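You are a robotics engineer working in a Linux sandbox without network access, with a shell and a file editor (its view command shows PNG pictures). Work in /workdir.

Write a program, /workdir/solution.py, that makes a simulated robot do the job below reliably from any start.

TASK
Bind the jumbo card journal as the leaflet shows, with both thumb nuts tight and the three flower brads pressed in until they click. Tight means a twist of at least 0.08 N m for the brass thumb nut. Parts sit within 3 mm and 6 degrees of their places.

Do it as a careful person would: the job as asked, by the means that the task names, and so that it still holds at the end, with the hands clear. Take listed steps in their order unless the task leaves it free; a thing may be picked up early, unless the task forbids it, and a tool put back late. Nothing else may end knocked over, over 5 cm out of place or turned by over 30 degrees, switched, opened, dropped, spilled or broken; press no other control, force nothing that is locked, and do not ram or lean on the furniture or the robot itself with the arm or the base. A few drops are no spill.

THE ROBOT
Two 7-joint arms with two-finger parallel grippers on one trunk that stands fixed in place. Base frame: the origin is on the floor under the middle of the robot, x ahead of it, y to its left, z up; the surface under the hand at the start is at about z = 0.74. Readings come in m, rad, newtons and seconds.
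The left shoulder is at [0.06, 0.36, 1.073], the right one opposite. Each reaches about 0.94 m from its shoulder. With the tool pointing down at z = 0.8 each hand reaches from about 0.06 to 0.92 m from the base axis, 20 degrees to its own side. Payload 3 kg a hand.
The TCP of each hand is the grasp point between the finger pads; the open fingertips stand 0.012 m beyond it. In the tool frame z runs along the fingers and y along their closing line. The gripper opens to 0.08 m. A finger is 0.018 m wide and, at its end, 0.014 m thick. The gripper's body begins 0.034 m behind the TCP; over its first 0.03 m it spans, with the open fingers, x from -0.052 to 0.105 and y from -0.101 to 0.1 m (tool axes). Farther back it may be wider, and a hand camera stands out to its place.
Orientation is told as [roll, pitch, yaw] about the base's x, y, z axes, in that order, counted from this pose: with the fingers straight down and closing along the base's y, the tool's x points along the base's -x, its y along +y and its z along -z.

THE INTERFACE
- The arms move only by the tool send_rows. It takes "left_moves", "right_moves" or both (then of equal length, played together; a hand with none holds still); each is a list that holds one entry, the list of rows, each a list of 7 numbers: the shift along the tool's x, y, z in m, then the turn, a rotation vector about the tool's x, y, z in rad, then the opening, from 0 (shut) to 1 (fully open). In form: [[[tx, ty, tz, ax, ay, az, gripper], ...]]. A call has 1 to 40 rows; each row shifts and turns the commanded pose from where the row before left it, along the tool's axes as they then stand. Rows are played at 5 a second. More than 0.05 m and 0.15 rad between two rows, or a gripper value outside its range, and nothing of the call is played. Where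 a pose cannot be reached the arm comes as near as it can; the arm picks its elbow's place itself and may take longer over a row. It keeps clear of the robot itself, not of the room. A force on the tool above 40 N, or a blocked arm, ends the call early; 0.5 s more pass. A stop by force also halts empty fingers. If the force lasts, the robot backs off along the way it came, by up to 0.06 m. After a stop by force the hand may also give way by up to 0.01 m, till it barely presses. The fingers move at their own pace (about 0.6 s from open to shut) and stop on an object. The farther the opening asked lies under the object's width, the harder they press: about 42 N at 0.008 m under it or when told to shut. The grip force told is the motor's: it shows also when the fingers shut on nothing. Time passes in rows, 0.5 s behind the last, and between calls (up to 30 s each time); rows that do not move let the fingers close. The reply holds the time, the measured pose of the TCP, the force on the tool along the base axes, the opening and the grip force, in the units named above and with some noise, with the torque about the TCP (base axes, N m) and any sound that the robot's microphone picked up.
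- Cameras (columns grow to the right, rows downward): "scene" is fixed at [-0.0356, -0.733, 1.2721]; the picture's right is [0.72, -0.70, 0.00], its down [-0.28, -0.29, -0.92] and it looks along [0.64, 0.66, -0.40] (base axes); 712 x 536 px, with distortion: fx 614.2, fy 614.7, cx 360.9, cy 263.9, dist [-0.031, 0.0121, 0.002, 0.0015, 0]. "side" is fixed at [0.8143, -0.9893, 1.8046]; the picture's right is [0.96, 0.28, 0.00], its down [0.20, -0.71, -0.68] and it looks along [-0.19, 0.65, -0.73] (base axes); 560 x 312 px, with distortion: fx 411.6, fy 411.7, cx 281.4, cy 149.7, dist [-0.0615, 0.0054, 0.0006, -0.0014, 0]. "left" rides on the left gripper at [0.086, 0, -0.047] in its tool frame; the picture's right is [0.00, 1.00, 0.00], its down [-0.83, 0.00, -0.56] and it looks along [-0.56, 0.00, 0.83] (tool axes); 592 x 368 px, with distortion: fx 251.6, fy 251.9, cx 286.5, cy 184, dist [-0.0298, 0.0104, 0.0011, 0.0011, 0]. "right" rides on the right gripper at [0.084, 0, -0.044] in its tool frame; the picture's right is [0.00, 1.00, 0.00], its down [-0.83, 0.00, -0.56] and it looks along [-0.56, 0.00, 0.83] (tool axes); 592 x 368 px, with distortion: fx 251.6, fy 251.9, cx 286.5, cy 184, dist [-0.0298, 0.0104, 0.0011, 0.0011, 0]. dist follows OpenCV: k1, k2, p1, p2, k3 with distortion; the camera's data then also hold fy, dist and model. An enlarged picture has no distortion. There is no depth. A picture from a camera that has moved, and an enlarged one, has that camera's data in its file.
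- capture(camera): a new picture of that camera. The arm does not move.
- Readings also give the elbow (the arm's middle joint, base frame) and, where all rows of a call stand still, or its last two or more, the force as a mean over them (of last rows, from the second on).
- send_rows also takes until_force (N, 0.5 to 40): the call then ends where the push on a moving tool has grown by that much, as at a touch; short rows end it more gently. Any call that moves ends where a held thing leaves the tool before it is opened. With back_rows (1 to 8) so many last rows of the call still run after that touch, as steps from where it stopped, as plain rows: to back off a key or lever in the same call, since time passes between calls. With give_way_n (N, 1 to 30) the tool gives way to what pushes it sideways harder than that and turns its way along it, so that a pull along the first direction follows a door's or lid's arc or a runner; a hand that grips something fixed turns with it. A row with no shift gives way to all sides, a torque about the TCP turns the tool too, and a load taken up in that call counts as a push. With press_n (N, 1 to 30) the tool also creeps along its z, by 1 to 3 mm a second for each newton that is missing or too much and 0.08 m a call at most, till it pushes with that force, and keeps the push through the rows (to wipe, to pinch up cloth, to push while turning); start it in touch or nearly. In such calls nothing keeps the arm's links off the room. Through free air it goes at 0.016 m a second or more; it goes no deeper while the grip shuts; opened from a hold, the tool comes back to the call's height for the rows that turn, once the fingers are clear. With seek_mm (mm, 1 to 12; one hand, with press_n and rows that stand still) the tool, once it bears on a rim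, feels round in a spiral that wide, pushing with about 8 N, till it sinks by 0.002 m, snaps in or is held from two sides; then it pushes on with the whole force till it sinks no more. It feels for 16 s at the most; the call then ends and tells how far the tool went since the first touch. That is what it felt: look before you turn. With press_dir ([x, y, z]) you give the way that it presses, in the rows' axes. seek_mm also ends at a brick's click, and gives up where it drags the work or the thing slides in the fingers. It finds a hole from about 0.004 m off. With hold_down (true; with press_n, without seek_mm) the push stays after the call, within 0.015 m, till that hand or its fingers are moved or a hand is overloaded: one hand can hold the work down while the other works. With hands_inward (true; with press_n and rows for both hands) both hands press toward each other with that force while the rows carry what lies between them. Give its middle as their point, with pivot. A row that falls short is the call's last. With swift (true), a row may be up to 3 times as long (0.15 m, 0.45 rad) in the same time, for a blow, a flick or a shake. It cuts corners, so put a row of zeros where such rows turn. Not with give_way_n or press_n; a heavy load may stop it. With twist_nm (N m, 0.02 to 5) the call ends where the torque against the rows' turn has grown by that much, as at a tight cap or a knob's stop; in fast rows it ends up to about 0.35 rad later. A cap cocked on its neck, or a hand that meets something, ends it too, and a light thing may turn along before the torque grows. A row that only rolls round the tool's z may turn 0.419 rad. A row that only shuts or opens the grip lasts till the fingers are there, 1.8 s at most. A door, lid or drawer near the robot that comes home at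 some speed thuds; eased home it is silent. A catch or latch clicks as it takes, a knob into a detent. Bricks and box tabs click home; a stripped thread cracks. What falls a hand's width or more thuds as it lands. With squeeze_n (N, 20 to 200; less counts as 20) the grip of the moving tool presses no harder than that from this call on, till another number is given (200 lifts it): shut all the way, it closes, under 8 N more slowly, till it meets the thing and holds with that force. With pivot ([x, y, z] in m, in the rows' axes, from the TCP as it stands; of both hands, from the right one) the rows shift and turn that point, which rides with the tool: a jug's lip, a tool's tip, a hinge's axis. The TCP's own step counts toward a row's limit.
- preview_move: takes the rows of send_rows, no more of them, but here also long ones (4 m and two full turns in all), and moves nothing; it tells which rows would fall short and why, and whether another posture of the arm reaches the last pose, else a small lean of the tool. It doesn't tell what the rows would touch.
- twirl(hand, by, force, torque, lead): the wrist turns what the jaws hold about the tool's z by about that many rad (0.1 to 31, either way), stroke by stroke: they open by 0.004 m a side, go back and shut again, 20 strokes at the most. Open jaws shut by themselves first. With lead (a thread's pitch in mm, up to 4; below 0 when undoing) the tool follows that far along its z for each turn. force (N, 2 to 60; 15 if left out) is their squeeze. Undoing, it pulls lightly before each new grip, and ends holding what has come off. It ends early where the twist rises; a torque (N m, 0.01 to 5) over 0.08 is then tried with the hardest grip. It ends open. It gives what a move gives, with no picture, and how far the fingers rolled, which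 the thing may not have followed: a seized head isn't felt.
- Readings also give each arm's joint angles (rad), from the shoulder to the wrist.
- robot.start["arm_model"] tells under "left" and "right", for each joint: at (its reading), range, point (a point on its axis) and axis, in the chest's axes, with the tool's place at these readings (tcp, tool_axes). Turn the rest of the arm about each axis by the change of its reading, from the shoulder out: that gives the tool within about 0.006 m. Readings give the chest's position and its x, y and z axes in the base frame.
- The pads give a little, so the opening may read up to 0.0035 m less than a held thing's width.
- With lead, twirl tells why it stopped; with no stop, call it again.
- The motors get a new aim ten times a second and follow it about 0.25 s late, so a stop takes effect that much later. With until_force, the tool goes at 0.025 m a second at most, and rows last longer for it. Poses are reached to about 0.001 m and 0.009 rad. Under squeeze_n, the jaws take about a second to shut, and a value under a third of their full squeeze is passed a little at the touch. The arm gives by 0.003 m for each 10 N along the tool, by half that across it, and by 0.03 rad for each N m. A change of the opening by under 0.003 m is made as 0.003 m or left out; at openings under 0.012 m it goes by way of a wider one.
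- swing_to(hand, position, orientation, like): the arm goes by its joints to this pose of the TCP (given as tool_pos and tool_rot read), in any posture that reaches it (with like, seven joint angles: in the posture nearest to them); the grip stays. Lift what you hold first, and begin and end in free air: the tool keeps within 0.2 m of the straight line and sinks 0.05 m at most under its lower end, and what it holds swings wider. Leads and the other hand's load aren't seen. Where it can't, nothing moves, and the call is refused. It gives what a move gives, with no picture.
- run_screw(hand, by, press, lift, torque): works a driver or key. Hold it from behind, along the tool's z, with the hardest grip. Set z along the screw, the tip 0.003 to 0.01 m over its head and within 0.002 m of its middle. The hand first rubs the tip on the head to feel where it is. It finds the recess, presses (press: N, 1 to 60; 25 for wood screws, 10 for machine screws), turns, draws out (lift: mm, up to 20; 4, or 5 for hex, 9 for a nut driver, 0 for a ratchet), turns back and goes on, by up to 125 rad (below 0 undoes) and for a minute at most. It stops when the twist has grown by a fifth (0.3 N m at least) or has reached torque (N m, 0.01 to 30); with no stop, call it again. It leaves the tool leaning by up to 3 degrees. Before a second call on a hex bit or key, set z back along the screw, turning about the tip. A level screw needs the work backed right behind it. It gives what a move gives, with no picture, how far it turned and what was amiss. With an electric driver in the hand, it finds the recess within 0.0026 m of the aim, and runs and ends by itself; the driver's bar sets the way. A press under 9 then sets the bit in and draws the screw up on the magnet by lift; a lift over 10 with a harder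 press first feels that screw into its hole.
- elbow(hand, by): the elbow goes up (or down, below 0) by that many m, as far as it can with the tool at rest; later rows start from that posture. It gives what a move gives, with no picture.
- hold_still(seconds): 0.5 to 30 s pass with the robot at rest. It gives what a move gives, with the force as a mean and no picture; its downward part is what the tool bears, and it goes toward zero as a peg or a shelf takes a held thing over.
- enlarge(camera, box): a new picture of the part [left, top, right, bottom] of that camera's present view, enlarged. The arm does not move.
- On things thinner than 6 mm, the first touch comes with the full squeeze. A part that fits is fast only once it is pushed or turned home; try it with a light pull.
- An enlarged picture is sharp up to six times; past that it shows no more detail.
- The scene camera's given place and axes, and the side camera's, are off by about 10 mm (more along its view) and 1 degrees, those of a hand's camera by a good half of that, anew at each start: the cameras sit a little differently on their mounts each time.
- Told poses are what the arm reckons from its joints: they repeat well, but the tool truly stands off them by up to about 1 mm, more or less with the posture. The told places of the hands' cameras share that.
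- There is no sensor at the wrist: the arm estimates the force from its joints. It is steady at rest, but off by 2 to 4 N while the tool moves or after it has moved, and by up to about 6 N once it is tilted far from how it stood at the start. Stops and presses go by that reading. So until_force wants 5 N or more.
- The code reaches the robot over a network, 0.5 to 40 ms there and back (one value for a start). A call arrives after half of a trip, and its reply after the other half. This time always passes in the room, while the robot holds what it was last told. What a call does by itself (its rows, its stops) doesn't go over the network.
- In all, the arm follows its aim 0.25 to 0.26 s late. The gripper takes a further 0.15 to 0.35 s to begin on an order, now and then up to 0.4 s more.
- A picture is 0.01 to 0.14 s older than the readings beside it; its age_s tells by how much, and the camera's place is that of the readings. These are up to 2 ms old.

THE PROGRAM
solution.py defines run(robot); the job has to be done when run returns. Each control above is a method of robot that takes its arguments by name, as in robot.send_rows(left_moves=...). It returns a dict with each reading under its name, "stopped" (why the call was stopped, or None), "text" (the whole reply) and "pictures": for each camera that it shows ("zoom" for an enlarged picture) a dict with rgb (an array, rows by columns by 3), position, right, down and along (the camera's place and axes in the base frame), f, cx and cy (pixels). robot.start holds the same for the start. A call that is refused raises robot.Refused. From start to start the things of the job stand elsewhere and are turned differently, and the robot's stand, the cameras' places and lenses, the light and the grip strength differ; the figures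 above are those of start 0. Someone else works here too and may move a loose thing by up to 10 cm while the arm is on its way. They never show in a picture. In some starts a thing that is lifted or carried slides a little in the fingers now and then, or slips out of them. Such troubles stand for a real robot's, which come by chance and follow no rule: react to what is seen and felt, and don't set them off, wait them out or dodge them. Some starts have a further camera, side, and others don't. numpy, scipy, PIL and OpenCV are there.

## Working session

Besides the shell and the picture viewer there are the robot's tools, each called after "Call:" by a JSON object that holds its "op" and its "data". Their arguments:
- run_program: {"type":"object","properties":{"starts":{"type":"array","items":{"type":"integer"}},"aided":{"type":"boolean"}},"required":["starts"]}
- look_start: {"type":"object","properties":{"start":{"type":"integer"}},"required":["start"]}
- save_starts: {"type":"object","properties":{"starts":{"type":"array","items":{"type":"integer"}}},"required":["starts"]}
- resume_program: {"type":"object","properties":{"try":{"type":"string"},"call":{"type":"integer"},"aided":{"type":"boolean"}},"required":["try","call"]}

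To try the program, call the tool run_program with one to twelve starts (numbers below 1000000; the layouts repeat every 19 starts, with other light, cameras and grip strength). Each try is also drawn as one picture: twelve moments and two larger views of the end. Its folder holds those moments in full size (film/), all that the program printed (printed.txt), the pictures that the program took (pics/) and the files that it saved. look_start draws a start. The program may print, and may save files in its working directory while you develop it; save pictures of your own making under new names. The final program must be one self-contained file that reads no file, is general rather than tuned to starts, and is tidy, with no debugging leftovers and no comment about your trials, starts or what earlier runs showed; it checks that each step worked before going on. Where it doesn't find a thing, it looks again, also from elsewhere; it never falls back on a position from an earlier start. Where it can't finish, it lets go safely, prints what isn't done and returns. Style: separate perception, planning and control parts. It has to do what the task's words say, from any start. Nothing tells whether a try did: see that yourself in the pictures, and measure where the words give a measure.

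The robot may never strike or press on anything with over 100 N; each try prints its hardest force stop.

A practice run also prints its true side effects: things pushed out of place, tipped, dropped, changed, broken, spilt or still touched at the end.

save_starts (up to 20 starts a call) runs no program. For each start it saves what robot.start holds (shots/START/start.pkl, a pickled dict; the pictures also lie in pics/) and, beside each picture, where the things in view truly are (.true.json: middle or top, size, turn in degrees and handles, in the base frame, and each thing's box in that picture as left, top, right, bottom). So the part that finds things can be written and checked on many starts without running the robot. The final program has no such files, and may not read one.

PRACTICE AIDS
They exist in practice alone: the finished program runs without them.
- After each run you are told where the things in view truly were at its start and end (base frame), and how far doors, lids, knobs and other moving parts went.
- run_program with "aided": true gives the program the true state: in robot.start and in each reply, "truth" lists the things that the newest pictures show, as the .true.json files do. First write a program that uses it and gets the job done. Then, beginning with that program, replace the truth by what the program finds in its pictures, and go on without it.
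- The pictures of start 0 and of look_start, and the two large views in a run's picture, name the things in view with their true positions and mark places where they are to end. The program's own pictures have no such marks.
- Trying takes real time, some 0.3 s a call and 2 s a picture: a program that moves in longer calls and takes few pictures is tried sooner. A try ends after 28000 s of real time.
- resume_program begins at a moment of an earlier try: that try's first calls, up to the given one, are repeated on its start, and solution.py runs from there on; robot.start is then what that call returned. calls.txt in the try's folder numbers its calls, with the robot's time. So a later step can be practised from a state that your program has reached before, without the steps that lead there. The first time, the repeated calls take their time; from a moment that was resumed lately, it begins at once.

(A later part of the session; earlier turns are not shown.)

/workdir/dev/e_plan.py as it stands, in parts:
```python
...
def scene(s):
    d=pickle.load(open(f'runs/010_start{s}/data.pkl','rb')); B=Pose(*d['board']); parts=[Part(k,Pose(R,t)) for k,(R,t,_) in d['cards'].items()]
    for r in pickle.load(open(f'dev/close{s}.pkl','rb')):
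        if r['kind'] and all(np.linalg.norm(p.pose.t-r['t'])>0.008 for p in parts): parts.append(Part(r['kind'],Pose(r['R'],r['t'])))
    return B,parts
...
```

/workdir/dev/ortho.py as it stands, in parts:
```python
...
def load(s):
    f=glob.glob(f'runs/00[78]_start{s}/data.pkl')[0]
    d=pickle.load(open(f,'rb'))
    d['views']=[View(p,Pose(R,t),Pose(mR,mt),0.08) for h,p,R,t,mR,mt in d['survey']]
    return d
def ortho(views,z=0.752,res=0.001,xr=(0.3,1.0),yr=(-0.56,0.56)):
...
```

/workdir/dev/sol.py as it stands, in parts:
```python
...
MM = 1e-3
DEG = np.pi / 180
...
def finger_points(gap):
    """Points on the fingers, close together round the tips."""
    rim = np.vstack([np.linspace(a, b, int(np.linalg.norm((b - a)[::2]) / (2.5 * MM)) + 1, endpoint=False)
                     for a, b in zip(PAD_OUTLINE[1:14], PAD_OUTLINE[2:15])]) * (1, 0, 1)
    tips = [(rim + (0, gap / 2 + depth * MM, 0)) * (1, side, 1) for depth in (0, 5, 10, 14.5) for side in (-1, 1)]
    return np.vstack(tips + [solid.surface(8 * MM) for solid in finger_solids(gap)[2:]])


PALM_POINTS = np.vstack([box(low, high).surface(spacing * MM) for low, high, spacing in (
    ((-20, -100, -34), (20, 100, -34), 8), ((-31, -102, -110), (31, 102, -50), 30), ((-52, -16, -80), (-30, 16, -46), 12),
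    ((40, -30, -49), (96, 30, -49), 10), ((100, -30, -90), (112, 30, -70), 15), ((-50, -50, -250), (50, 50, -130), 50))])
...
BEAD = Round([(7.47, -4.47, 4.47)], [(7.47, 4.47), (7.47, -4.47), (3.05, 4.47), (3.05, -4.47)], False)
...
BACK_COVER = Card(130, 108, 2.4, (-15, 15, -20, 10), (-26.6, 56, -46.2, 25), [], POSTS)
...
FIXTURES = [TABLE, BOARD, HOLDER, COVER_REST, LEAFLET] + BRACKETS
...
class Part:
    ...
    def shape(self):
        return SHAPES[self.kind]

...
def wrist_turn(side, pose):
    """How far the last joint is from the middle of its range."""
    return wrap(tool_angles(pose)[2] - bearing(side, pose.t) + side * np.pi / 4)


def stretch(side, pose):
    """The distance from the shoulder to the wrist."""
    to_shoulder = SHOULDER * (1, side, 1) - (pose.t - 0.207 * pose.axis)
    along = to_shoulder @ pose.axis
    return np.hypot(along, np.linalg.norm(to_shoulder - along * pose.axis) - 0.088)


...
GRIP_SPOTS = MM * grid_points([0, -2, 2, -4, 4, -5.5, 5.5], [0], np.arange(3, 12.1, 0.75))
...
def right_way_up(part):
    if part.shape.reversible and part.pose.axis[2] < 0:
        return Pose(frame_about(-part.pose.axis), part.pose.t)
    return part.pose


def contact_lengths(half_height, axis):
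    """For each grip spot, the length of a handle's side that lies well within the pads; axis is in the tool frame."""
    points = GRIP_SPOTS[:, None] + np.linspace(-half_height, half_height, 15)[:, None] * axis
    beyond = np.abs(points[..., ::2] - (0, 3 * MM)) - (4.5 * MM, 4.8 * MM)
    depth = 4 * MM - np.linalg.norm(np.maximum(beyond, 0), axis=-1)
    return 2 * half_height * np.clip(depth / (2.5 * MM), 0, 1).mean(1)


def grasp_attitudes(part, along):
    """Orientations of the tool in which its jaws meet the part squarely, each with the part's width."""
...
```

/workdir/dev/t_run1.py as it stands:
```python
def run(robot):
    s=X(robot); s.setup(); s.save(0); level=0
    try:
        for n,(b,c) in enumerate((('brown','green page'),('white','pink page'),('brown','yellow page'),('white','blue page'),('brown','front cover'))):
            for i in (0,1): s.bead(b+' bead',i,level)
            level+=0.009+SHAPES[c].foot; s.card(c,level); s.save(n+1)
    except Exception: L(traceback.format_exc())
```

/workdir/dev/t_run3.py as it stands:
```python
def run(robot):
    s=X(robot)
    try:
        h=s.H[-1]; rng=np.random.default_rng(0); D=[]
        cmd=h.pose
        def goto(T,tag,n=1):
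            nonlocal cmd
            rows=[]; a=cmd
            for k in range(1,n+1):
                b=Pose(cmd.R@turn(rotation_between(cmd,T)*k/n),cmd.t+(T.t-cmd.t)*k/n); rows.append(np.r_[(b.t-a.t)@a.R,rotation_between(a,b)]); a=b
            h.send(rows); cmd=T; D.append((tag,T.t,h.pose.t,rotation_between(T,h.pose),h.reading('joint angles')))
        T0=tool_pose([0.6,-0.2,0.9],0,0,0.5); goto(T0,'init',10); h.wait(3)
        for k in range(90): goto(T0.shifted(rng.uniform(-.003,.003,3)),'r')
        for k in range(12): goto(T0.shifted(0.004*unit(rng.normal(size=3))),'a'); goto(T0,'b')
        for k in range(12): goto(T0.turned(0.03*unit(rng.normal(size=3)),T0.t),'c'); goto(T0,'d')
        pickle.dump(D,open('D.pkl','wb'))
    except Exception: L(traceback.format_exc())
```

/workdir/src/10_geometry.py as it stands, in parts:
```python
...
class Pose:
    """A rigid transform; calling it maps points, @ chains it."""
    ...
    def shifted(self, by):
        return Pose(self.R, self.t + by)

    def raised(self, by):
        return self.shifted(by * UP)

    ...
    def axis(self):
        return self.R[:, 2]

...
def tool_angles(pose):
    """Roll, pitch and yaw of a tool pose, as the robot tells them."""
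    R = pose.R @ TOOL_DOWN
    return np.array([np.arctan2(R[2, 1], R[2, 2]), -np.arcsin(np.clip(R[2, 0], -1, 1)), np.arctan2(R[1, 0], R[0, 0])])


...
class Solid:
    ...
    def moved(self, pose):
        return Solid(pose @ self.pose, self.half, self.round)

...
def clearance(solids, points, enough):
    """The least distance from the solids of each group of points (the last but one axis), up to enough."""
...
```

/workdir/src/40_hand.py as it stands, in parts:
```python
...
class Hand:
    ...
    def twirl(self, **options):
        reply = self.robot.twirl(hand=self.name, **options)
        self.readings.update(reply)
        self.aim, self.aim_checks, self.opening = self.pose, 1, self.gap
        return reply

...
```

```bash
cd /workdir && cat runs/014_start0/log.txt | cut -c1-420
```

```text
nut [0.7, -0.3693, 0.7566] R [-0.0, 0.0, 45.0] [-0.0, 0.0, 28.0] call 2 t 692.1
  post [750.43, 11.89, 816.0] d [-0.57, -0.61, 0.2] 0.625 216
  pre [0.21, 0.4, -0.02] 0.951 103 pic 15
  at [-0.03, -0.0, -0.64] [0.1, -0.5, -1.2]
  shut 19.5 32.5 [-0.8, -2.5, 0.4]
  inhand [-0.14, -0.01, 5.98] d [-0.14, -0.01, -0.77] rot [0.0, -0.1, 0.0] 0.985 78 gap 19.5 pic 23
  hover [-0.04, 0.05, 0.17] [-0.04, 0.05, 0.17] [-0.7, 2.2, -2.4]
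  hover [-0.04, 0.05, 0.17] [-0.04, 0.05, 0.17] [-0.7, 2.2, -2.4]
  down [0.36, 0.15, -4.23] [-2.4, -0.9, 3.9]
   # 31 twirl {'hand': 'right', 'by': 12.56, 'force': 15, 'lead': 0.8, 'torque': 0.15} t 773.9 {'fingers rolled': 12.566, 'strokes': 6}
  nut [0.06, 0.0, -4.44] 0.885 hand [0.37, 0.01, 2.45] pic 32
   # 34 twirl {'hand': 'right', 'by': 12.56, 'force': 15, 'lead': 0.8, 'torque': 0.15} t 826.0 {'fingers rolled': 12.566, 'strokes': 6}
  nut [0.24, -0.36, -6.25] 0.932 hand [0.67, -0.39, 0.55] pic 35
   # 37 twirl {'hand': 'right', 'by': 12.56, 'force': 15, 'lead': 0.8, 'torque': 0.15} t 879.0 {'fingers rolled': 12.566, 'strokes': 6}
  nut [0.22, -0.34, -7.97] 0.941 hand [0.97, 0.01, 0.55] pic 38
   # 40 twirl {'hand': 'right', 'by': 12.56, 'force': 15, 'lead': 0.8, 'torque': 0.15} t 893.2 {'stopped': 'the twist at the wrist rose to the torque asked for', 'fingers rolled': 0.035, 'strokes': 2}
  nut [0.09, -0.16, -7.86] 0.933 hand [-0.73, -0.49, -0.35] pic 41
: [[1.0, 0.0, 0.0], [0.0, 1.0, 0.0], [0.0, 0.0, 1.0]]
fingers rolled: 0.035
strokes: 2
stopped: the twist at the wrist rose to the torque asked for
nut [0.8131, -0.3641, 0.7565] R [-0.0, -0.0, 45.0] [0.0, 0.0, 31.0] call 42 t 894.1
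  post [679.15, 12.22, 815.82] d [0.15, -0.28, 0.02] 0.642 216
  pre [-0.14, 0.37, 0.02] 0.959 104 pic 54
  at [-0.07, -0.05, -0.09] [-1.9, 0.2, 0.7]
  shut 19.8 32.9 [-1.4, -0.3, 0.7]
  inhand [-0.17, 0.02, 7.38] d [-0.17, 0.02, -0.12] rot [-0.2, -0.1, -0.0] 0.974 77 gap 19.8 pic 61
  hover [-0.03, 0.64, 0.45] [-0.03, 0.54, 0.45] [5.0, 0.5, 4.3]
  hover [0.67, -0.36, 0.45] [0.67, -0.26, 0.45] [6.0, 0.5, -3.7]
  down [0.37, -0.06, -3.95] [-2.6, -1.3, 3.1]
   # 71 send_rows {'twist_nm': 0.12} t 933.9 {'stopped': 'stopped in row 23 (right hand): the torque grew by the amount asked; the commanded pose is now the measured one', 'stopped in row 23 (right hand)': 'the torque grew by the amount asked; the commanded pose is now the measured one'}
 stroke 0 933.9 gap 18.9 tq 0.0 0.11 F [1.7, 0.7, 2.0] yaw -1.001
  nut [0.14, -0.38, -4.19] 0.897 hand [-0.05, -0.52, 2.93] pic 73
   # 77 send_rows {'twist_nm': 0.12} t 942.8 {'stopped': 'stopped in row 4 (right hand): the torque grew by the amount asked; the commanded pose is now the measured one', 'stopped in row 4 (right hand)': 'the torque grew by the amount asked; the commanded pose is now the measured one'}
 stroke 1 942.8 gap 19.5 tq 0.0 0.15 F [0.9, 0.0, -0.5] yaw 1.627
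  nut [-0.05, -0.34, -3.97] 0.926 hand [0.05, -0.42, 2.93] pic 79
   # 83 send_rows {'twist_nm': 0.12} t 952.6 {'stopped': 'stopped in row 18 (right hand): the torque grew by the amount asked; the commanded pose is now the measured one', 'stopped in row 18 (right hand)': 'the torque grew by the amount asked; the commanded pose is now the measured one'}
 stroke 2 952.6 gap 20.2 tq 0.01 0.15 F [-1.0, 0.7, -0.4] yaw -0.192
  nut [-0.01, 0.04, -4.31] 0.9 hand [-0.15, -0.02, 3.03] pic 85
 stroke 3 966.2 gap 18.9 tq 0.06 -0.05 F [1.7, 0.7, -0.6] yaw -2.006
  nut [0.06, 0.08, -4.68] 0.937 hand [0.15, -0.02, 2.73] pic 91
 stroke 4 981.2 gap 18.9 tq 0.08 -0.05 F [-0.7, -0.2, 1.3] yaw -2.001
  nut [0.03, 0.04, -5.39] 0.943 hand [-0.05, 0.08, 2.53] pic 97
   # 101 send_rows {'twist_nm': 0.12} t 992.6 {'stopped': 'stopped in row 12 (right hand): the torque grew by the amount asked; the commanded pose is now the measured one', 'stopped in row 12 (right hand)': 'the torque grew by the amount asked; the commanded pose is now the measured one'}
 stroke 5 992.6 gap 18.9 tq -0.05 0.09 F [-1.0, 0.7, -1.5] yaw 0.483
  nut [0.03, -0.01, -5.65] 0.932 hand [0.05, -0.02, 3.23] pic 103
   # 107 send_rows {'twist_nm': 0.12} t 1000.4 {'stopped': 'stopped in row 4 (right hand): the torque grew by the amount asked; the commanded pose is now the measured one', 'stopped in row 4 (right hand)': 'the torque grew by the amount asked; the commanded pose is now the measured one'}
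 stroke 6 1000.4 gap 18.9 tq -0.1 0.06 F [-0.6, -1.8, -1.7] yaw 1.72
  nut [-0.02, -0.17, -5.53] 0.897 hand [0.35, -0.22, 3.33] pic 109
 stroke 7 1012.6 gap 20.2 tq 0.1 -0.04 F [0.4, 1.1, 0.0] yaw -2.002
  nut [-0.11, -0.17, -5.99] 0.928 hand [-0.05, -0.22, 3.03] pic 115
 stroke 8 1027.0 gap 20.2 tq 0.07 0.06 F [0.3, -0.5, -1.5] yaw -2.0
  nut [-0.09, -0.14, -6.66] 0.965 hand [0.05, -0.32, 3.03] pic 121
   # 125 send_rows {'twist_nm': 0.12} t 1037.0 {'stopped': 'stopped in row 11 (right hand): the torque grew by the amount asked; the commanded pose is now the measured one', 'stopped in row 11 (right hand)': 'the torque grew by the amount asked; the commanded pose is now the measured one'}
 stroke 9 1037.0 gap 19.8 tq 0.05 0.07 F [-1.9, 1.8, -0.3] yaw 0.862
  nut [-0.04, -0.0, -6.2] 0.9 hand [0.05, -0.02, 3.63] pic 127
 stroke 10 1050.6 gap 18.9 tq 0.03 0.08 F [0.2, -0.3, -0.2] yaw -1.992
  nut [0.1, 0.11, -6.88] 0.962 hand [0.05, 0.08, 3.63] pic 133
 stroke 11 1066.3 gap 18.9 tq 0.04 0.09 F [-2.5, 0.4, 1.0] yaw -1.995
  nut [-0.02, -0.07, -7.51] 0.923 hand [-0.15, -0.12, 3.73] pic 139
   # 143 send_rows {'twist_nm': 0.12} t 1076.5 {'stopped': 'stopped in row 7 (right hand): the torque grew by the amount asked; the commanded pose is now the measured one', 'stopped in row 7 (right hand)': 'the torque grew by the amount asked; the commanded pose is now the measured one'}
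 stroke 12 1076.5 gap 18.9 tq -0.02 0.05 F [-1.4, -0.9, -0.2] yaw 1.18
  nut [-0.06, -0.12, -7.59] 0.904 hand [0.05, -0.22, 3.93] pic 145
 stroke 13 1089.7 gap 18.9 tq 0.06 -0.02 F [-1.5, -0.3, -1.7] yaw -1.992
  nut [0.16, 0.15, -8.07] 0.911 hand [0.05, 0.18, 3.63] pic 151
   # 155 send_rows {'twist_nm': 0.12} t 1098.7 {'stopped': 'stopped in row 6 (right hand): the torque grew by the amount asked; the commanded pose is now the measured one', 'stopped in row 6 (right hand)': 'the torque grew by the amount asked; the commanded pose is now the measured one'}
 stroke 14 1098.7 gap 18.6 tq 0.02 0.01 F [-1.1, 1.9, -0.9] yaw 1.425
  nut [-0.04, -0.15, -8.17] 0.921 hand [0.05, -0.12, 4.13] pic 157
SAVED 6 call 158
brad [0.5871, -0.184, 0.7589] L [-0.0, -0.0, -90.0] [-0.0, 0.0, -54.0] call 158 t 1100.8
  cover [0.35, 1.05, 0.33] [-0.0041, -0.0008, 1.0] 0.714 418
  pre [0.03, -0.07, 0.22] 0.974 77 pic 173
  at [0.38, 0.25, 0.21] [-0.1, 0.0, -0.7]
  shut 14.7 29.7 [0.0, 0.1, -0.7]
  inhand [-0.25, 0.03, 7.5] d [-0.25, 0.03, -0.0] rot [-0.3, -0.1, 0.0] 1.0 58 gap 14.7 pic 180
  hover [0.42, -0.08, -0.12] [0.22, 0.02, -0.02] [4.9, 1.2, -2.2]
  hover [0.42, 0.22, -0.02] [0.32, 0.02, -0.02] [-4.1, 3.2, -2.3]
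  down 6.0 [0.32, -0.08, 5.98] [0.9, -1.3, -0.3]
  down 4.6 [0.42, -0.18, 4.68] [2.1, -1.1, -0.6]
  down 3.2 [0.52, -0.08, 2.88] [1.0, -1.7, 1.2]
  down 1.8 [0.32, -0.08, 1.58] [1.3, -1.6, 1.5]
  down 0.4 [0.42, -0.08, 1.38] [1.6, -1.4, 4.0]
  down -1.0 [0.62, -0.28, 1.18] [1.4, -1.0, 5.9]
  down -2.4 [0.62, -0.08, 0.98] [2.1, -1.0, 8.3]
  down -3.8 [1.02, -1.08, 0.58] [1.3, -1.2, 10.2]
  down -5.2 [1.42, -1.08, 0.48] [1.0, -1.2, 11.8]
  down -6.6 [1.32, -1.08, 0.38] [1.8, -2.2, 12.9]
  down -8.0 [1.82, -1.18, 0.08] [-1.0, 1.3, 15.5]
  seat [1.46, 1.13, 1.16] [-0.0113, 0.0129, 0.9999] 0.812 pic 212
brad [0.5431, -0.1481, 0.7491] R [0.0, -0.0, 30.0] [0.0, 1.0, 50.0] call 212 t 1153.2
  cover [1.04, 0.87, 0.3] [-0.0126, 0.0085, 0.9999] 0.355 435
  pre [0.11, -0.31, -0.16] 1.0 75 pic 227
  at [0.08, 0.42, -0.13] [0.5, -1.3, 1.5]
  shut 14.4 31.6 [0.3, -1.4, 1.4]
  inhand [-0.05, 0.0, 7.73] d [-0.05, 0.0, 0.23] rot [-0.2, 0.5, -0.0] 0.982 55 gap 14.4 pic 234
  hover [0.05, -0.02, -0.16] [0.05, -0.02, -0.16] [-0.0, -2.3, 1.4]
  hover [0.05, -0.02, -0.06] [0.05, -0.02, -0.06] [-0.0, -2.3, 1.4]
  down 6.0 [-0.15, -0.12, 5.54] [0.4, -0.8, 0.8]
  down 4.6 [0.05, -0.02, 4.84] [1.2, -0.5, 0.1]
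  down 3.2 [0.15, -0.12, 3.24] [1.0, 1.5, 0.7]
  down 1.8 [0.05, -0.12, 1.94] [0.4, -0.9, -0.7]
  down 0.4 [-0.15, -0.22, 0.94] [0.2, -0.7, 0.7]
  down -1.0 [0.35, 0.08, 0.24] [0.3, -0.9, 1.8]
  down -2.4 [0.75, 0.28, -0.06] [-0.1, -1.1, 3.6]
  down -3.8 [0.95, 0.18, 0.04] [1.5, 1.1, 4.9]
  down -5.2 [1.05, 0.08, -0.16] [0.7, 1.7, 6.6]
  down -6.6 [1.35, -0.02, -0.36] [0.2, 1.1, 8.4]
  down -8.0 [1.15, 0.08, -0.76] [-0.4, -0.2, 12.0]
  seat [0.94, -0.9, 1.68] [-0.0133, -0.0196, 0.9997] 0.844 pic 266
brad [0.5582, -0.3451, 0.748] R [0.0, 44.0, 180.0] [-0.0, -0.0, 48.0] call 266 t 1202.8
  cover [-0.2, 0.59, 0.72] [-0.0062, -0.0113, 0.9999] 0.462 353
  pre [-1.05, -0.36, 0.08] 0.961 77 pic 279
  at [0.12, 0.39, 0.53] [0.8, 1.9, 2.6]
  shut 14.4 32.1 [-1.7, 1.5, 2.7]
  inhand [-1.1, 0.09, 9.76] d [-1.1, 0.09, 0.76] rot [1.3, -4.8, 0.1] 0.982 55 gap 14.4 pic 286
  hover [-0.36, -0.16, -0.21] [-0.36, -0.16, -0.01] [0.8, 0.3, -0.9]
  hover [-0.36, -0.16, -0.01] [-0.36, -0.16, -0.01] [0.8, 0.3, -0.9]
  down 6.0 [-0.16, -0.06, 6.29] [-1.5, 0.4, -0.7]
  down 4.6 [-0.16, -0.06, 4.89] [-1.2, 1.1, -1.0]
  down 3.2 [0.14, -0.06, 4.39] [-2.2, 1.0, 1.9]
  down 1.8 [0.34, 0.14, 4.39] [-2.4, 1.1, 3.6]
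  down 0.4 [0.44, 0.04, 4.29] [-2.4, 1.2, 7.1]
  down -1.0 [0.74, -0.16, 4.09] [-2.8, 1.0, 9.2]
  down -2.4 [1.14, -0.06, 4.09] [-3.0, 0.9, 10.7]
  down -3.8 [1.34, 0.84, 3.89] [-2.9, -0.1, 14.6]
   # 309 send_rows {} t 1245.4 {'heard': 'snap'}
  down -5.2 [0.54, 0.14, -2.21] [0.9, 3.2, 4.5]
  down -6.6 [0.34, 0.24, -2.71] [0.0, 2.7, 6.7]
  down -8.0 [0.44, -0.16, -3.31] [-1.8, 2.5, 9.2]
  seat [1.13, -0.72, -0.11] [0.0069, -0.005, 1.0] 0.974 pic 318
SAVED 7 call 318
   # 320 twirl {'hand': 'right', 'by': 1.5, 'force': 15, 'lead': 0.8, 'torque': 0.15} t 1265.5 {'stopped': 'the twist at the wrist rose to the torque asked for', 'fingers rolled': 0.035, 'strokes': 2}
0]]
fingers rolled: 0.035
strokes: 2
stopped: the twist at the wrist rose to the torque asked for
[{'name': 'brass thumb nut', 'centre': [0.679, 0.012, 0.814], 'size': [0.021, 0.021, 0.013], 'yaw': 90.0, 'tilt': 0, 'foot_top_z': [0.808, 0.821]}, {'name': 'brass thumb nut', 'centre': [0.751, 0.012, 0.814], 'size': [0.021, 0.021, 0.013], 'yaw': -93.0, 'tilt': 0, 'foot_top_z': [0.808, 0.821]}]
   # 322 twirl {'hand': 'right', 'by': 1.5, 'force': 15, 'lead': 0.8, 'torque': 0.25} t 1295.8 {'stopped': 'the twist at the wrist rose to the torque asked for', 'fingers rolled': 1.03, 'strokes': 4}
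0]]
fingers rolled: 1.03
strokes: 4
stopped: the twist at the wrist rose to the torque asked for
[{'name': 'brass thumb nut', 'centre': [0.679, 0.013, 0.814], 'size': [0.021, 0.021, 0.013], 'yaw': 89.0, 'tilt': 0, 'foot_top_z': [0.808, 0.821]}, {'name': 'brass thumb nut', 'centre': [0.751, 0.012, 0.814], 'size': [0.021, 0.021, 0.013], 'yaw': -93.0, 'tilt': 0, 'foot_top_z': [0.808, 0.821]}]
   # 324 twirl {'hand': 'right', 'by': 1.5, 'force': 15, 'lead': 0.8, 'torque': 0.4} t 1311.6 {'fingers rolled': 1.501, 'strokes': 2}
0]]
fingers rolled: 1.501
strokes: 2
[{'name': 'brass thumb nut', 'centre': [0.679, 0.013, 0.814], 'size': [0.021, 0.021, 0.013], 'yaw': 89.0, 'tilt': 0, 'foot_top_z': [0.808, 0.821]}, {'name': 'brass thumb nut', 'centre': [0.751, 0.012, 0.814], 'size': [0.021, 0.021, 0.013], 'yaw': -93.0, 'tilt': 0, 'foot_top_z': [0.808, 0.821]}]
   # 326 twirl {'hand': 'right', 'by': 1.5, 'force': 15, 'lead': 0.8, 'torque': 0.6} t 1328.2 {'fingers rolled': 1.501, 'strokes': 2}
0]]
fingers rolled: 1.501
strokes: 2
[{'name': 'brass thumb nut', 'centre': [0.679, 0.013, 0.814], 'size': [0.021, 0.021, 0.013], 'yaw': 89.0, 'tilt': 0, 'foot_top_z': [0.808, 0.821]}, {'name': 'brass thumb nut', 'centre': [0.751, 0.012, 0.814], 'size': [0.021, 0.021, 0.013], 'yaw': -93.0, 'tilt': 0, 'foot_top_z': [0.808, 0.821]}]
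```

```bash
cd /workdir
ls -ld --time-style=full-iso runs/01[0-4]_start0 dev/t_run1.py dev/t_phys.py dev/t_run3.py dev/t_run2.py | cut -c24-; ls -l --time-style=full-iso runs/014_start0/pics/*.png | awk 'NR%8==0{print $7,$9}'; ls -l --time-style=full-iso runs/011_start0/*.pkl runs/014_start0/*.* | cut -c24-; python3 dev/pic.py 014_start0 41 158-330 -b 669 -c 6 -s 0.52
```

```text
t 7021 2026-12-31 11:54:14.617219160 +0000 dev/t_phys.py
t  395 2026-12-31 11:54:14.620542682 +0000 dev/t_run1.py
t 3311 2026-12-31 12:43:11.470910096 +0000 dev/t_run2.py
t  927 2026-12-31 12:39:44.218901354 +0000 dev/t_run3.py
t 4096 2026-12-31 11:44:54.438762597 +0000 runs/010_start0
t 4096 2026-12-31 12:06:47.270817970 +0000 runs/011_start0
t 4096 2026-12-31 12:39:11.170899960 +0000 runs/012_start0
t 4096 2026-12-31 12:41:04.710904749 +0000 runs/013_start0
t 4096 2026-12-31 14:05:26.639118253 +0000 runs/014_start0
00:00:00.000000000 runs/014_start0/pics/1051_zoom.png
00:00:00.000000000 runs/014_start0/pics/729_zoom.png
00:00:00.000000000 runs/014_start0/pics/769_zoom.png
00:00:00.000000000 runs/014_start0/pics/816_zoom.png
00:00:00.000000000 runs/014_start0/pics/866_zoom.png
00:00:00.000000000 runs/014_start0/pics/908_zoom.png
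00:00:00.000000000 runs/014_start0/pics/963_zoom.png
t    4002 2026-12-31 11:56:26.828351454 +0000 runs/011_start0/state_0.pkl
t    4002 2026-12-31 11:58:22.593773266 +0000 runs/011_start0/state_1.pkl
t    4002 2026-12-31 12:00:11.091896030 +0000 runs/011_start0/state_2.pkl
t    4002 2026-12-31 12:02:20.166806704 +0000 runs/011_start0/state_3.pkl
t    4002 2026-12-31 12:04:21.930306704 +0000 runs/011_start0/state_4.pkl
t    4002 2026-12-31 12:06:33.216024826 +0000 runs/011_start0/state_5.pkl
t   21362 1970-01-01 00:00:00.000000000 +0000 runs/014_start0/calls.txt
t 1421841 1970-01-01 00:00:00.000000000 +0000 runs/014_start0/film.png
t   11948 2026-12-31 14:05:03.855117292 +0000 runs/014_start0/log.txt
t       0 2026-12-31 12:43:22.206374468 +0000 runs/014_start0/printed.txt
t   67463 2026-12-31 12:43:21.866176165 +0000 runs/014_start0/solution.py
t    4045 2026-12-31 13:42:56.715295464 +0000 runs/014_start0/state_6.pkl
t    4036 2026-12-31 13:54:48.643227705 +0000 runs/014_start0/state_7.pkl
```

View /workdir/pics/m.png

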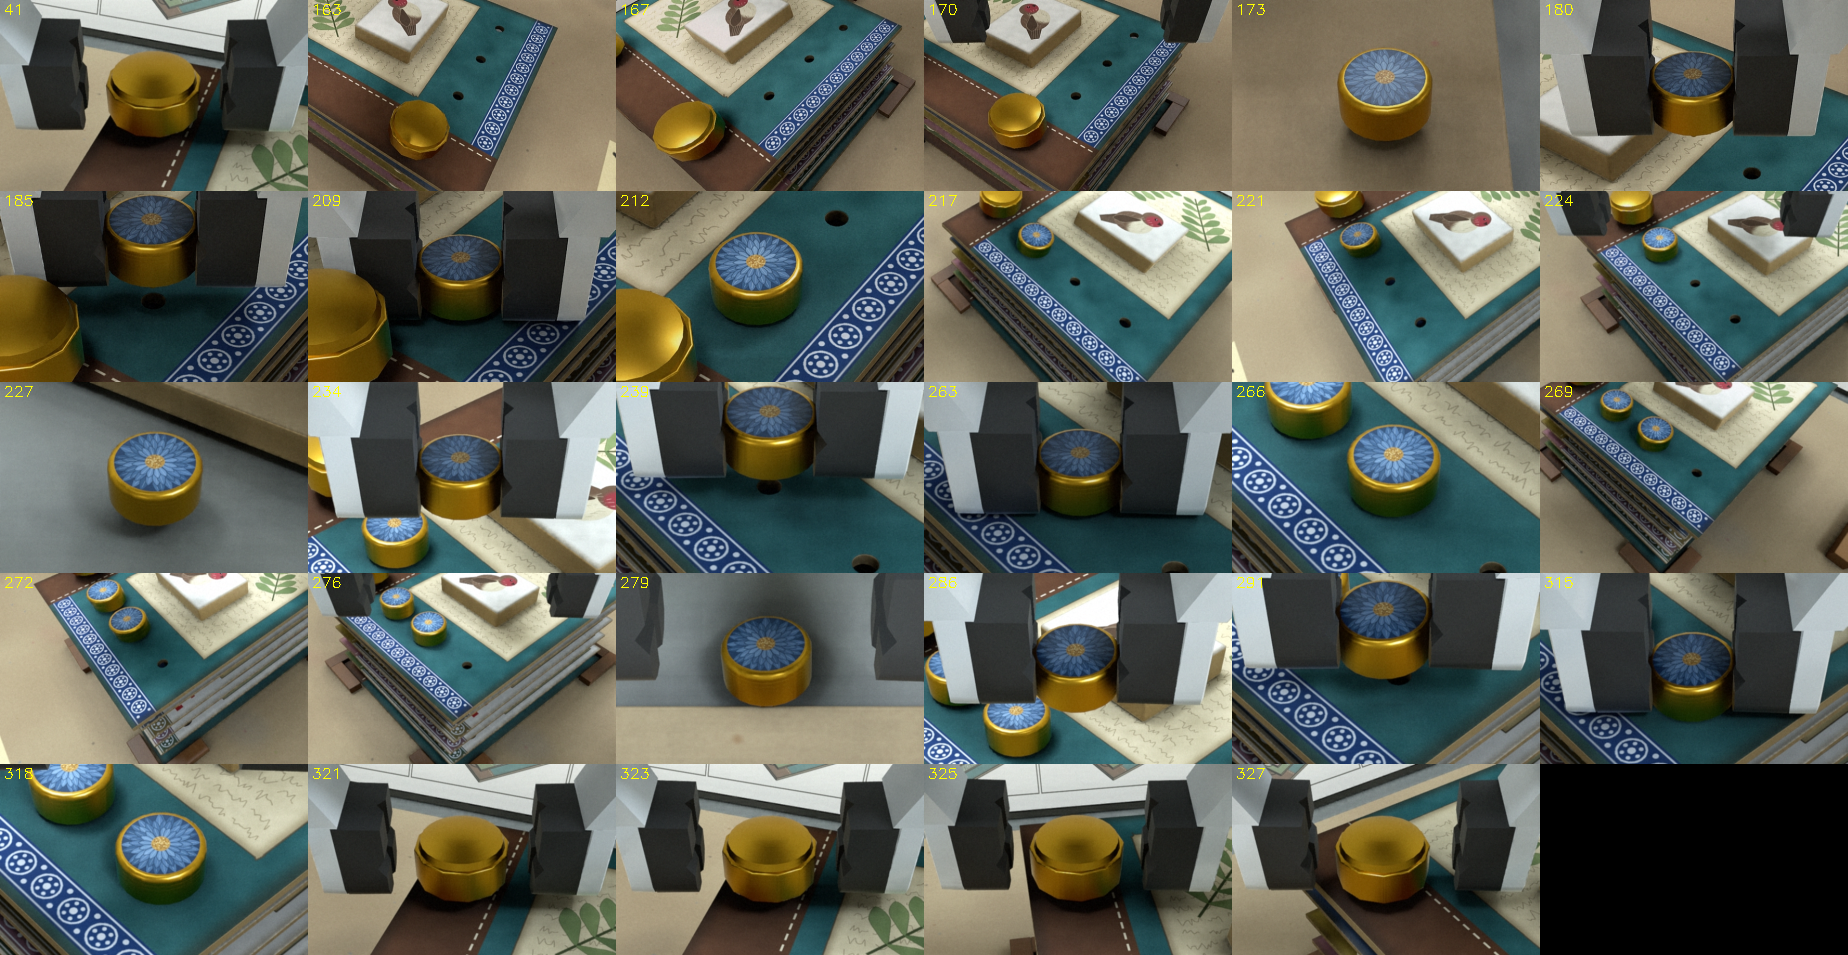

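```bash
cd /workdir
cat dev/e_plan.py dev/ortho.py; python3 - <<'E'
import json,glob
for s in (3,15,1):
    seen={}
    for f in glob.glob(f'/workdir/shots/{s}/pics/*.true.json'):
        d=json.load(open(f)); d=d if isinstance(d,list) else d.get('things',d)
        for q in d: seen[(q['name'],tuple(q['centre']) if 'centre' in q else None)]=q
    for k,q in seen.items():
        if k[1] and (k[1][0]>0.86 or 'back' in k[0]): print(s,{a:b for a,b in q.items() if a not in('box','handles')})
E
```

```text
import sys,time,pickle; sys.path.insert(0,'dev')
from sol import *
def scene(s):
    d=pickle.load(open(f'runs/010_start{s}/data.pkl','rb')); B=Pose(*d['board']); parts=[Part(k,Pose(R,t)) for k,(R,t,_) in d['cards'].items()]
    for r in pickle.load(open(f'dev/close{s}.pkl','rb')):
        if r['kind'] and all(np.linalg.norm(p.pose.t-r['t'])>0.008 for p in parts): parts.append(Part(r['kind'],Pose(r['R'],r['t'])))
    return B,parts
if __name__=='__main__':
  for s in map(int,sys.argv[1:]):
    B,parts=scene(s); jig=B.raised(.0024); fixed=[x.moved(B) for x in FIXTURES]+[x.moved(jig) for x in BACK_COVER.solids]; T=0
    for p in parts:
        goal=jig@Pose(t={BEAD:POSTS[0]+0.04*UP,NUT:POSTS[0]+0.068*UP,BRAD:BRAD_HOLES[1]+0.057*UP}.get(p.shape,0.0105*UP if 'green' in p.kind else 0.021*UP))
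        t0=time.time(); m=plan_transfer(p,goal,fixed+[x for q in parts if q is not p for x in q.solids],B.R[:,0]); dt=time.time()-t0; T+=dt
        if m is None: print(s,p.kind,p.pose.t.round(3),p.pose.axis.round(2),'NONE',round(dt,1))
        elif m.cost>3.5: print(s,p.kind,p.pose.t.round(3),'tilt',round(angle_between(p.pose.axis,UP)/DEG),'LR'[m.grasp.side<0],'final' if m.final else 'stage',(tool_angles(m.grasp.tool)/DEG).round(),(m.grasp.held(p.shape.handle.pose.t)*1e3).round(1)[::2],(tool_angles(m.place)/DEG).round(),'left',round(angle_between((m.place@m.grasp.held).axis,UP)/DEG),f'c{m.cost:.1f} g{m.grasp.cost:.1f} {dt:.1f}s')
    print(s,'time',round(T,1))
import sys,pickle,glob; sys.path.insert(0,'dev')
from sol import *
def load(s):
    f=glob.glob(f'runs/00[78]_start{s}/data.pkl')[0]
    d=pickle.load(open(f,'rb'))
    d['views']=[View(p,Pose(R,t),Pose(mR,mt),0.08) for h,p,R,t,mR,mt in d['survey']]
    return d
def ortho(views,z=0.752,res=0.001,xr=(0.3,1.0),yr=(-0.56,0.56)):
    xs=np.arange(xr[1],xr[0],-res); ys=np.arange(yr[1],yr[0],-res)
    P=grid_points(xs,ys,[z]).reshape(len(xs),len(ys),3)
    out=np.zeros(P.shape,np.uint8); best=np.zeros(P.shape[:2])
    for v in views:
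        m=v.shows(P.reshape(-1,3)).reshape(P.shape[:2])
        d=P-v.eye; r=np.linalg.norm(d,axis=-1); q=m*(-d[...,2]/r)/r
        c=cv2.remap(v.rgb,v.project(P).astype(np.float32),None,cv2.INTER_LINEAR)
        k=q>best; out[k]=c[k]; best[k]=q[k]
    return out
if __name__=='__main__':
    for s in sys.argv[1:]:
        d=load(int(s)); o=ortho(d['views'],res=0.0007)
        cv2.imwrite(f'pics/o{s}.png',o[...,::-1])
3 {'name': 'pink aster page', 'centre': [0.873, 0.321, 0.754], 'size': [0.104, 0.124, 0.01], 'yaw': -146.0, 'tilt': 7, 'foot_top_z': [0.74, 0.769]}
3 {'name': 'white spacer bead', 'centre': [0.881, -0.083, 0.744], 'size': [0.015, 0.015, 0.009], 'yaw': -154.0, 'tilt': 180, 'foot_top_z': [0.74, 0.749]}
15 {'name': 'pink aster page', 'centre': [0.923, 0.386, 0.754], 'size': [0.104, 0.124, 0.01], 'yaw': -19.0, 'tilt': 7, 'foot_top_z': [0.74, 0.768]}
15 {'name': 'brown spacer bead', 'centre': [0.899, -0.2, 0.754], 'size': [0.015, 0.015, 0.009], 'yaw': -48.0, 'tilt': 0, 'foot_top_z': [0.75, 0.759]}
15 {'name': 'white spacer bead', 'centre': [0.892, 0.137, 0.754], 'size': [0.015, 0.015, 0.009], 'yaw': -101.0, 'tilt': 0, 'foot_top_z': [0.75, 0.759]}
```

```bash
cd /workdir && export OMP_NUM_THREADS=1 && cat > dev/e_gap.py <<'E'
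import sys; sys.path.insert(0,'dev')
from e_plan import *
import ortho
for s,key in((3,lambda p:p.shape is BEAD and p.pose.t[0]>0.87 and abs(p.pose.t[1]+.083)<.01),(15,lambda p:p.kind=='pink page')):
    B,parts=scene(s); jig=B.raised(.0024); p=[q for q in parts if key(q)][0]; print(s,'B',B.t,B.yaw,p.pose.t,p.pose.axis,p.pose.yaw/DEG)
    S=[x.moved(B) for x in FIXTURES]+[x.moved(jig) for x in BACK_COVER.solids]+[x for q in parts if q is not p for x in q.solids]
    for (att,w),side in product(grasp_attitudes(p,B.R[:,0]),(-1,1)):
        pose=right_way_up(p); tool=Pose(att,pose(p.shape.handle.pose.t)-8*MM*att[:,2])
        if stretch(side,tool)<0.73 and abs(wrist_turn(side,tool))<2.8:
            c=contact_lengths(p.shape.handle.half[2],pose.axis@att); k=c>2.2e-3; sh=-GRIP_SPOTS[k]@att.T; T=Pose(att,pose(p.shape.handle.pose.t))
            f=clearance(S,T(finger_points(round(w+.004,3)))+sh[:,None],.01); pl=clearance(S,T(PALM_POINTS)+sh[:,None],.02); i=np.argmax(np.minimum(f,pl-.004))
            if f[i]>-0.0005: print(side,(tool_angles(tool)/DEG).round(),'stretch',round(stretch(side,T.shifted(sh[i])),4),'wrist',round(wrist_turn(side,tool),2),'finger',round(f[i]*1e3,1),'palm',round(pl[i]*1e3,1),GRIP_SPOTS[k][i]*1e3,round(c[k][i]*1e3,1))
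a=ortho.ortho(ortho.load(3)['views'],res=0.0005,xr=(0.72,1.02),yr=(-0.25,0.1)); b=ortho.ortho(ortho.load(15)['views'],res=0.0005,xr=(0.72,1.02),yr=(0.15,0.5))
cv2.imwrite('pics/m.png',np.hstack([a,b])[...,::-1])
E
python3 dev/e_gap.py
```

```text
3 B [ 0.715 -0.03   0.75 ] 0.0 [ 0.88131641 -0.08286955  0.74375922] [-0.00490663 -0.00111555  0.99998734] -0.0006191575857117862
-1 [ -0.  28. 180.] stretch 0.7138 wrist 2.03 finger 1.8 palm 7.4 [-2.  0. 12.] 2.9
-1 [ -0.  36. 180.] stretch 0.7039 wrist 2.03 finger 1.7 palm 4.9 [-5.5  0.  12. ] 2.8
-1 [ -0.  44. 180.] stretch 0.6961 wrist 2.03 finger 0.0 palm -0.3 [-2.   0.  10.5] 4.5
-1 [  0. -21.  -0.] stretch 0.7264 wrist -1.11 finger 2.2 palm 11.3 [ 0.  0. 12.] 3.0
-1 [  0. -27.  -0.] stretch 0.7181 wrist -1.11 finger 0.2 palm 2.0 [ 5.5  0.  12. ] 2.9
15 B [0.764 0.068 0.75 ] -0.0034906585039886 [0.92628854 0.38860581 0.74842743] [ 0.06845486 -0.00128642  0.99765339] 68.7208756286108
1 [  2.  28. 159.] stretch 0.7222 wrist -2.75 finger 4.3 palm 20.0 [-5.5  0.  12. ] 2.6
1 [  2.  36. 160.] stretch 0.7093 wrist -2.74 finger 3.8 palm 20.0 [-5.5  0.  12. ] 2.4
1 [  2.  44. 160.] stretch 0.7018 wrist -2.74 finger 3.3 palm 10.3 [-5.5  0.  10.5] 4.0
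1 [ -2. -27. -21.] stretch 0.7241 wrist 0.39 finger 4.2 palm 15.3 [ 5.5  0.  12. ] 2.6
```

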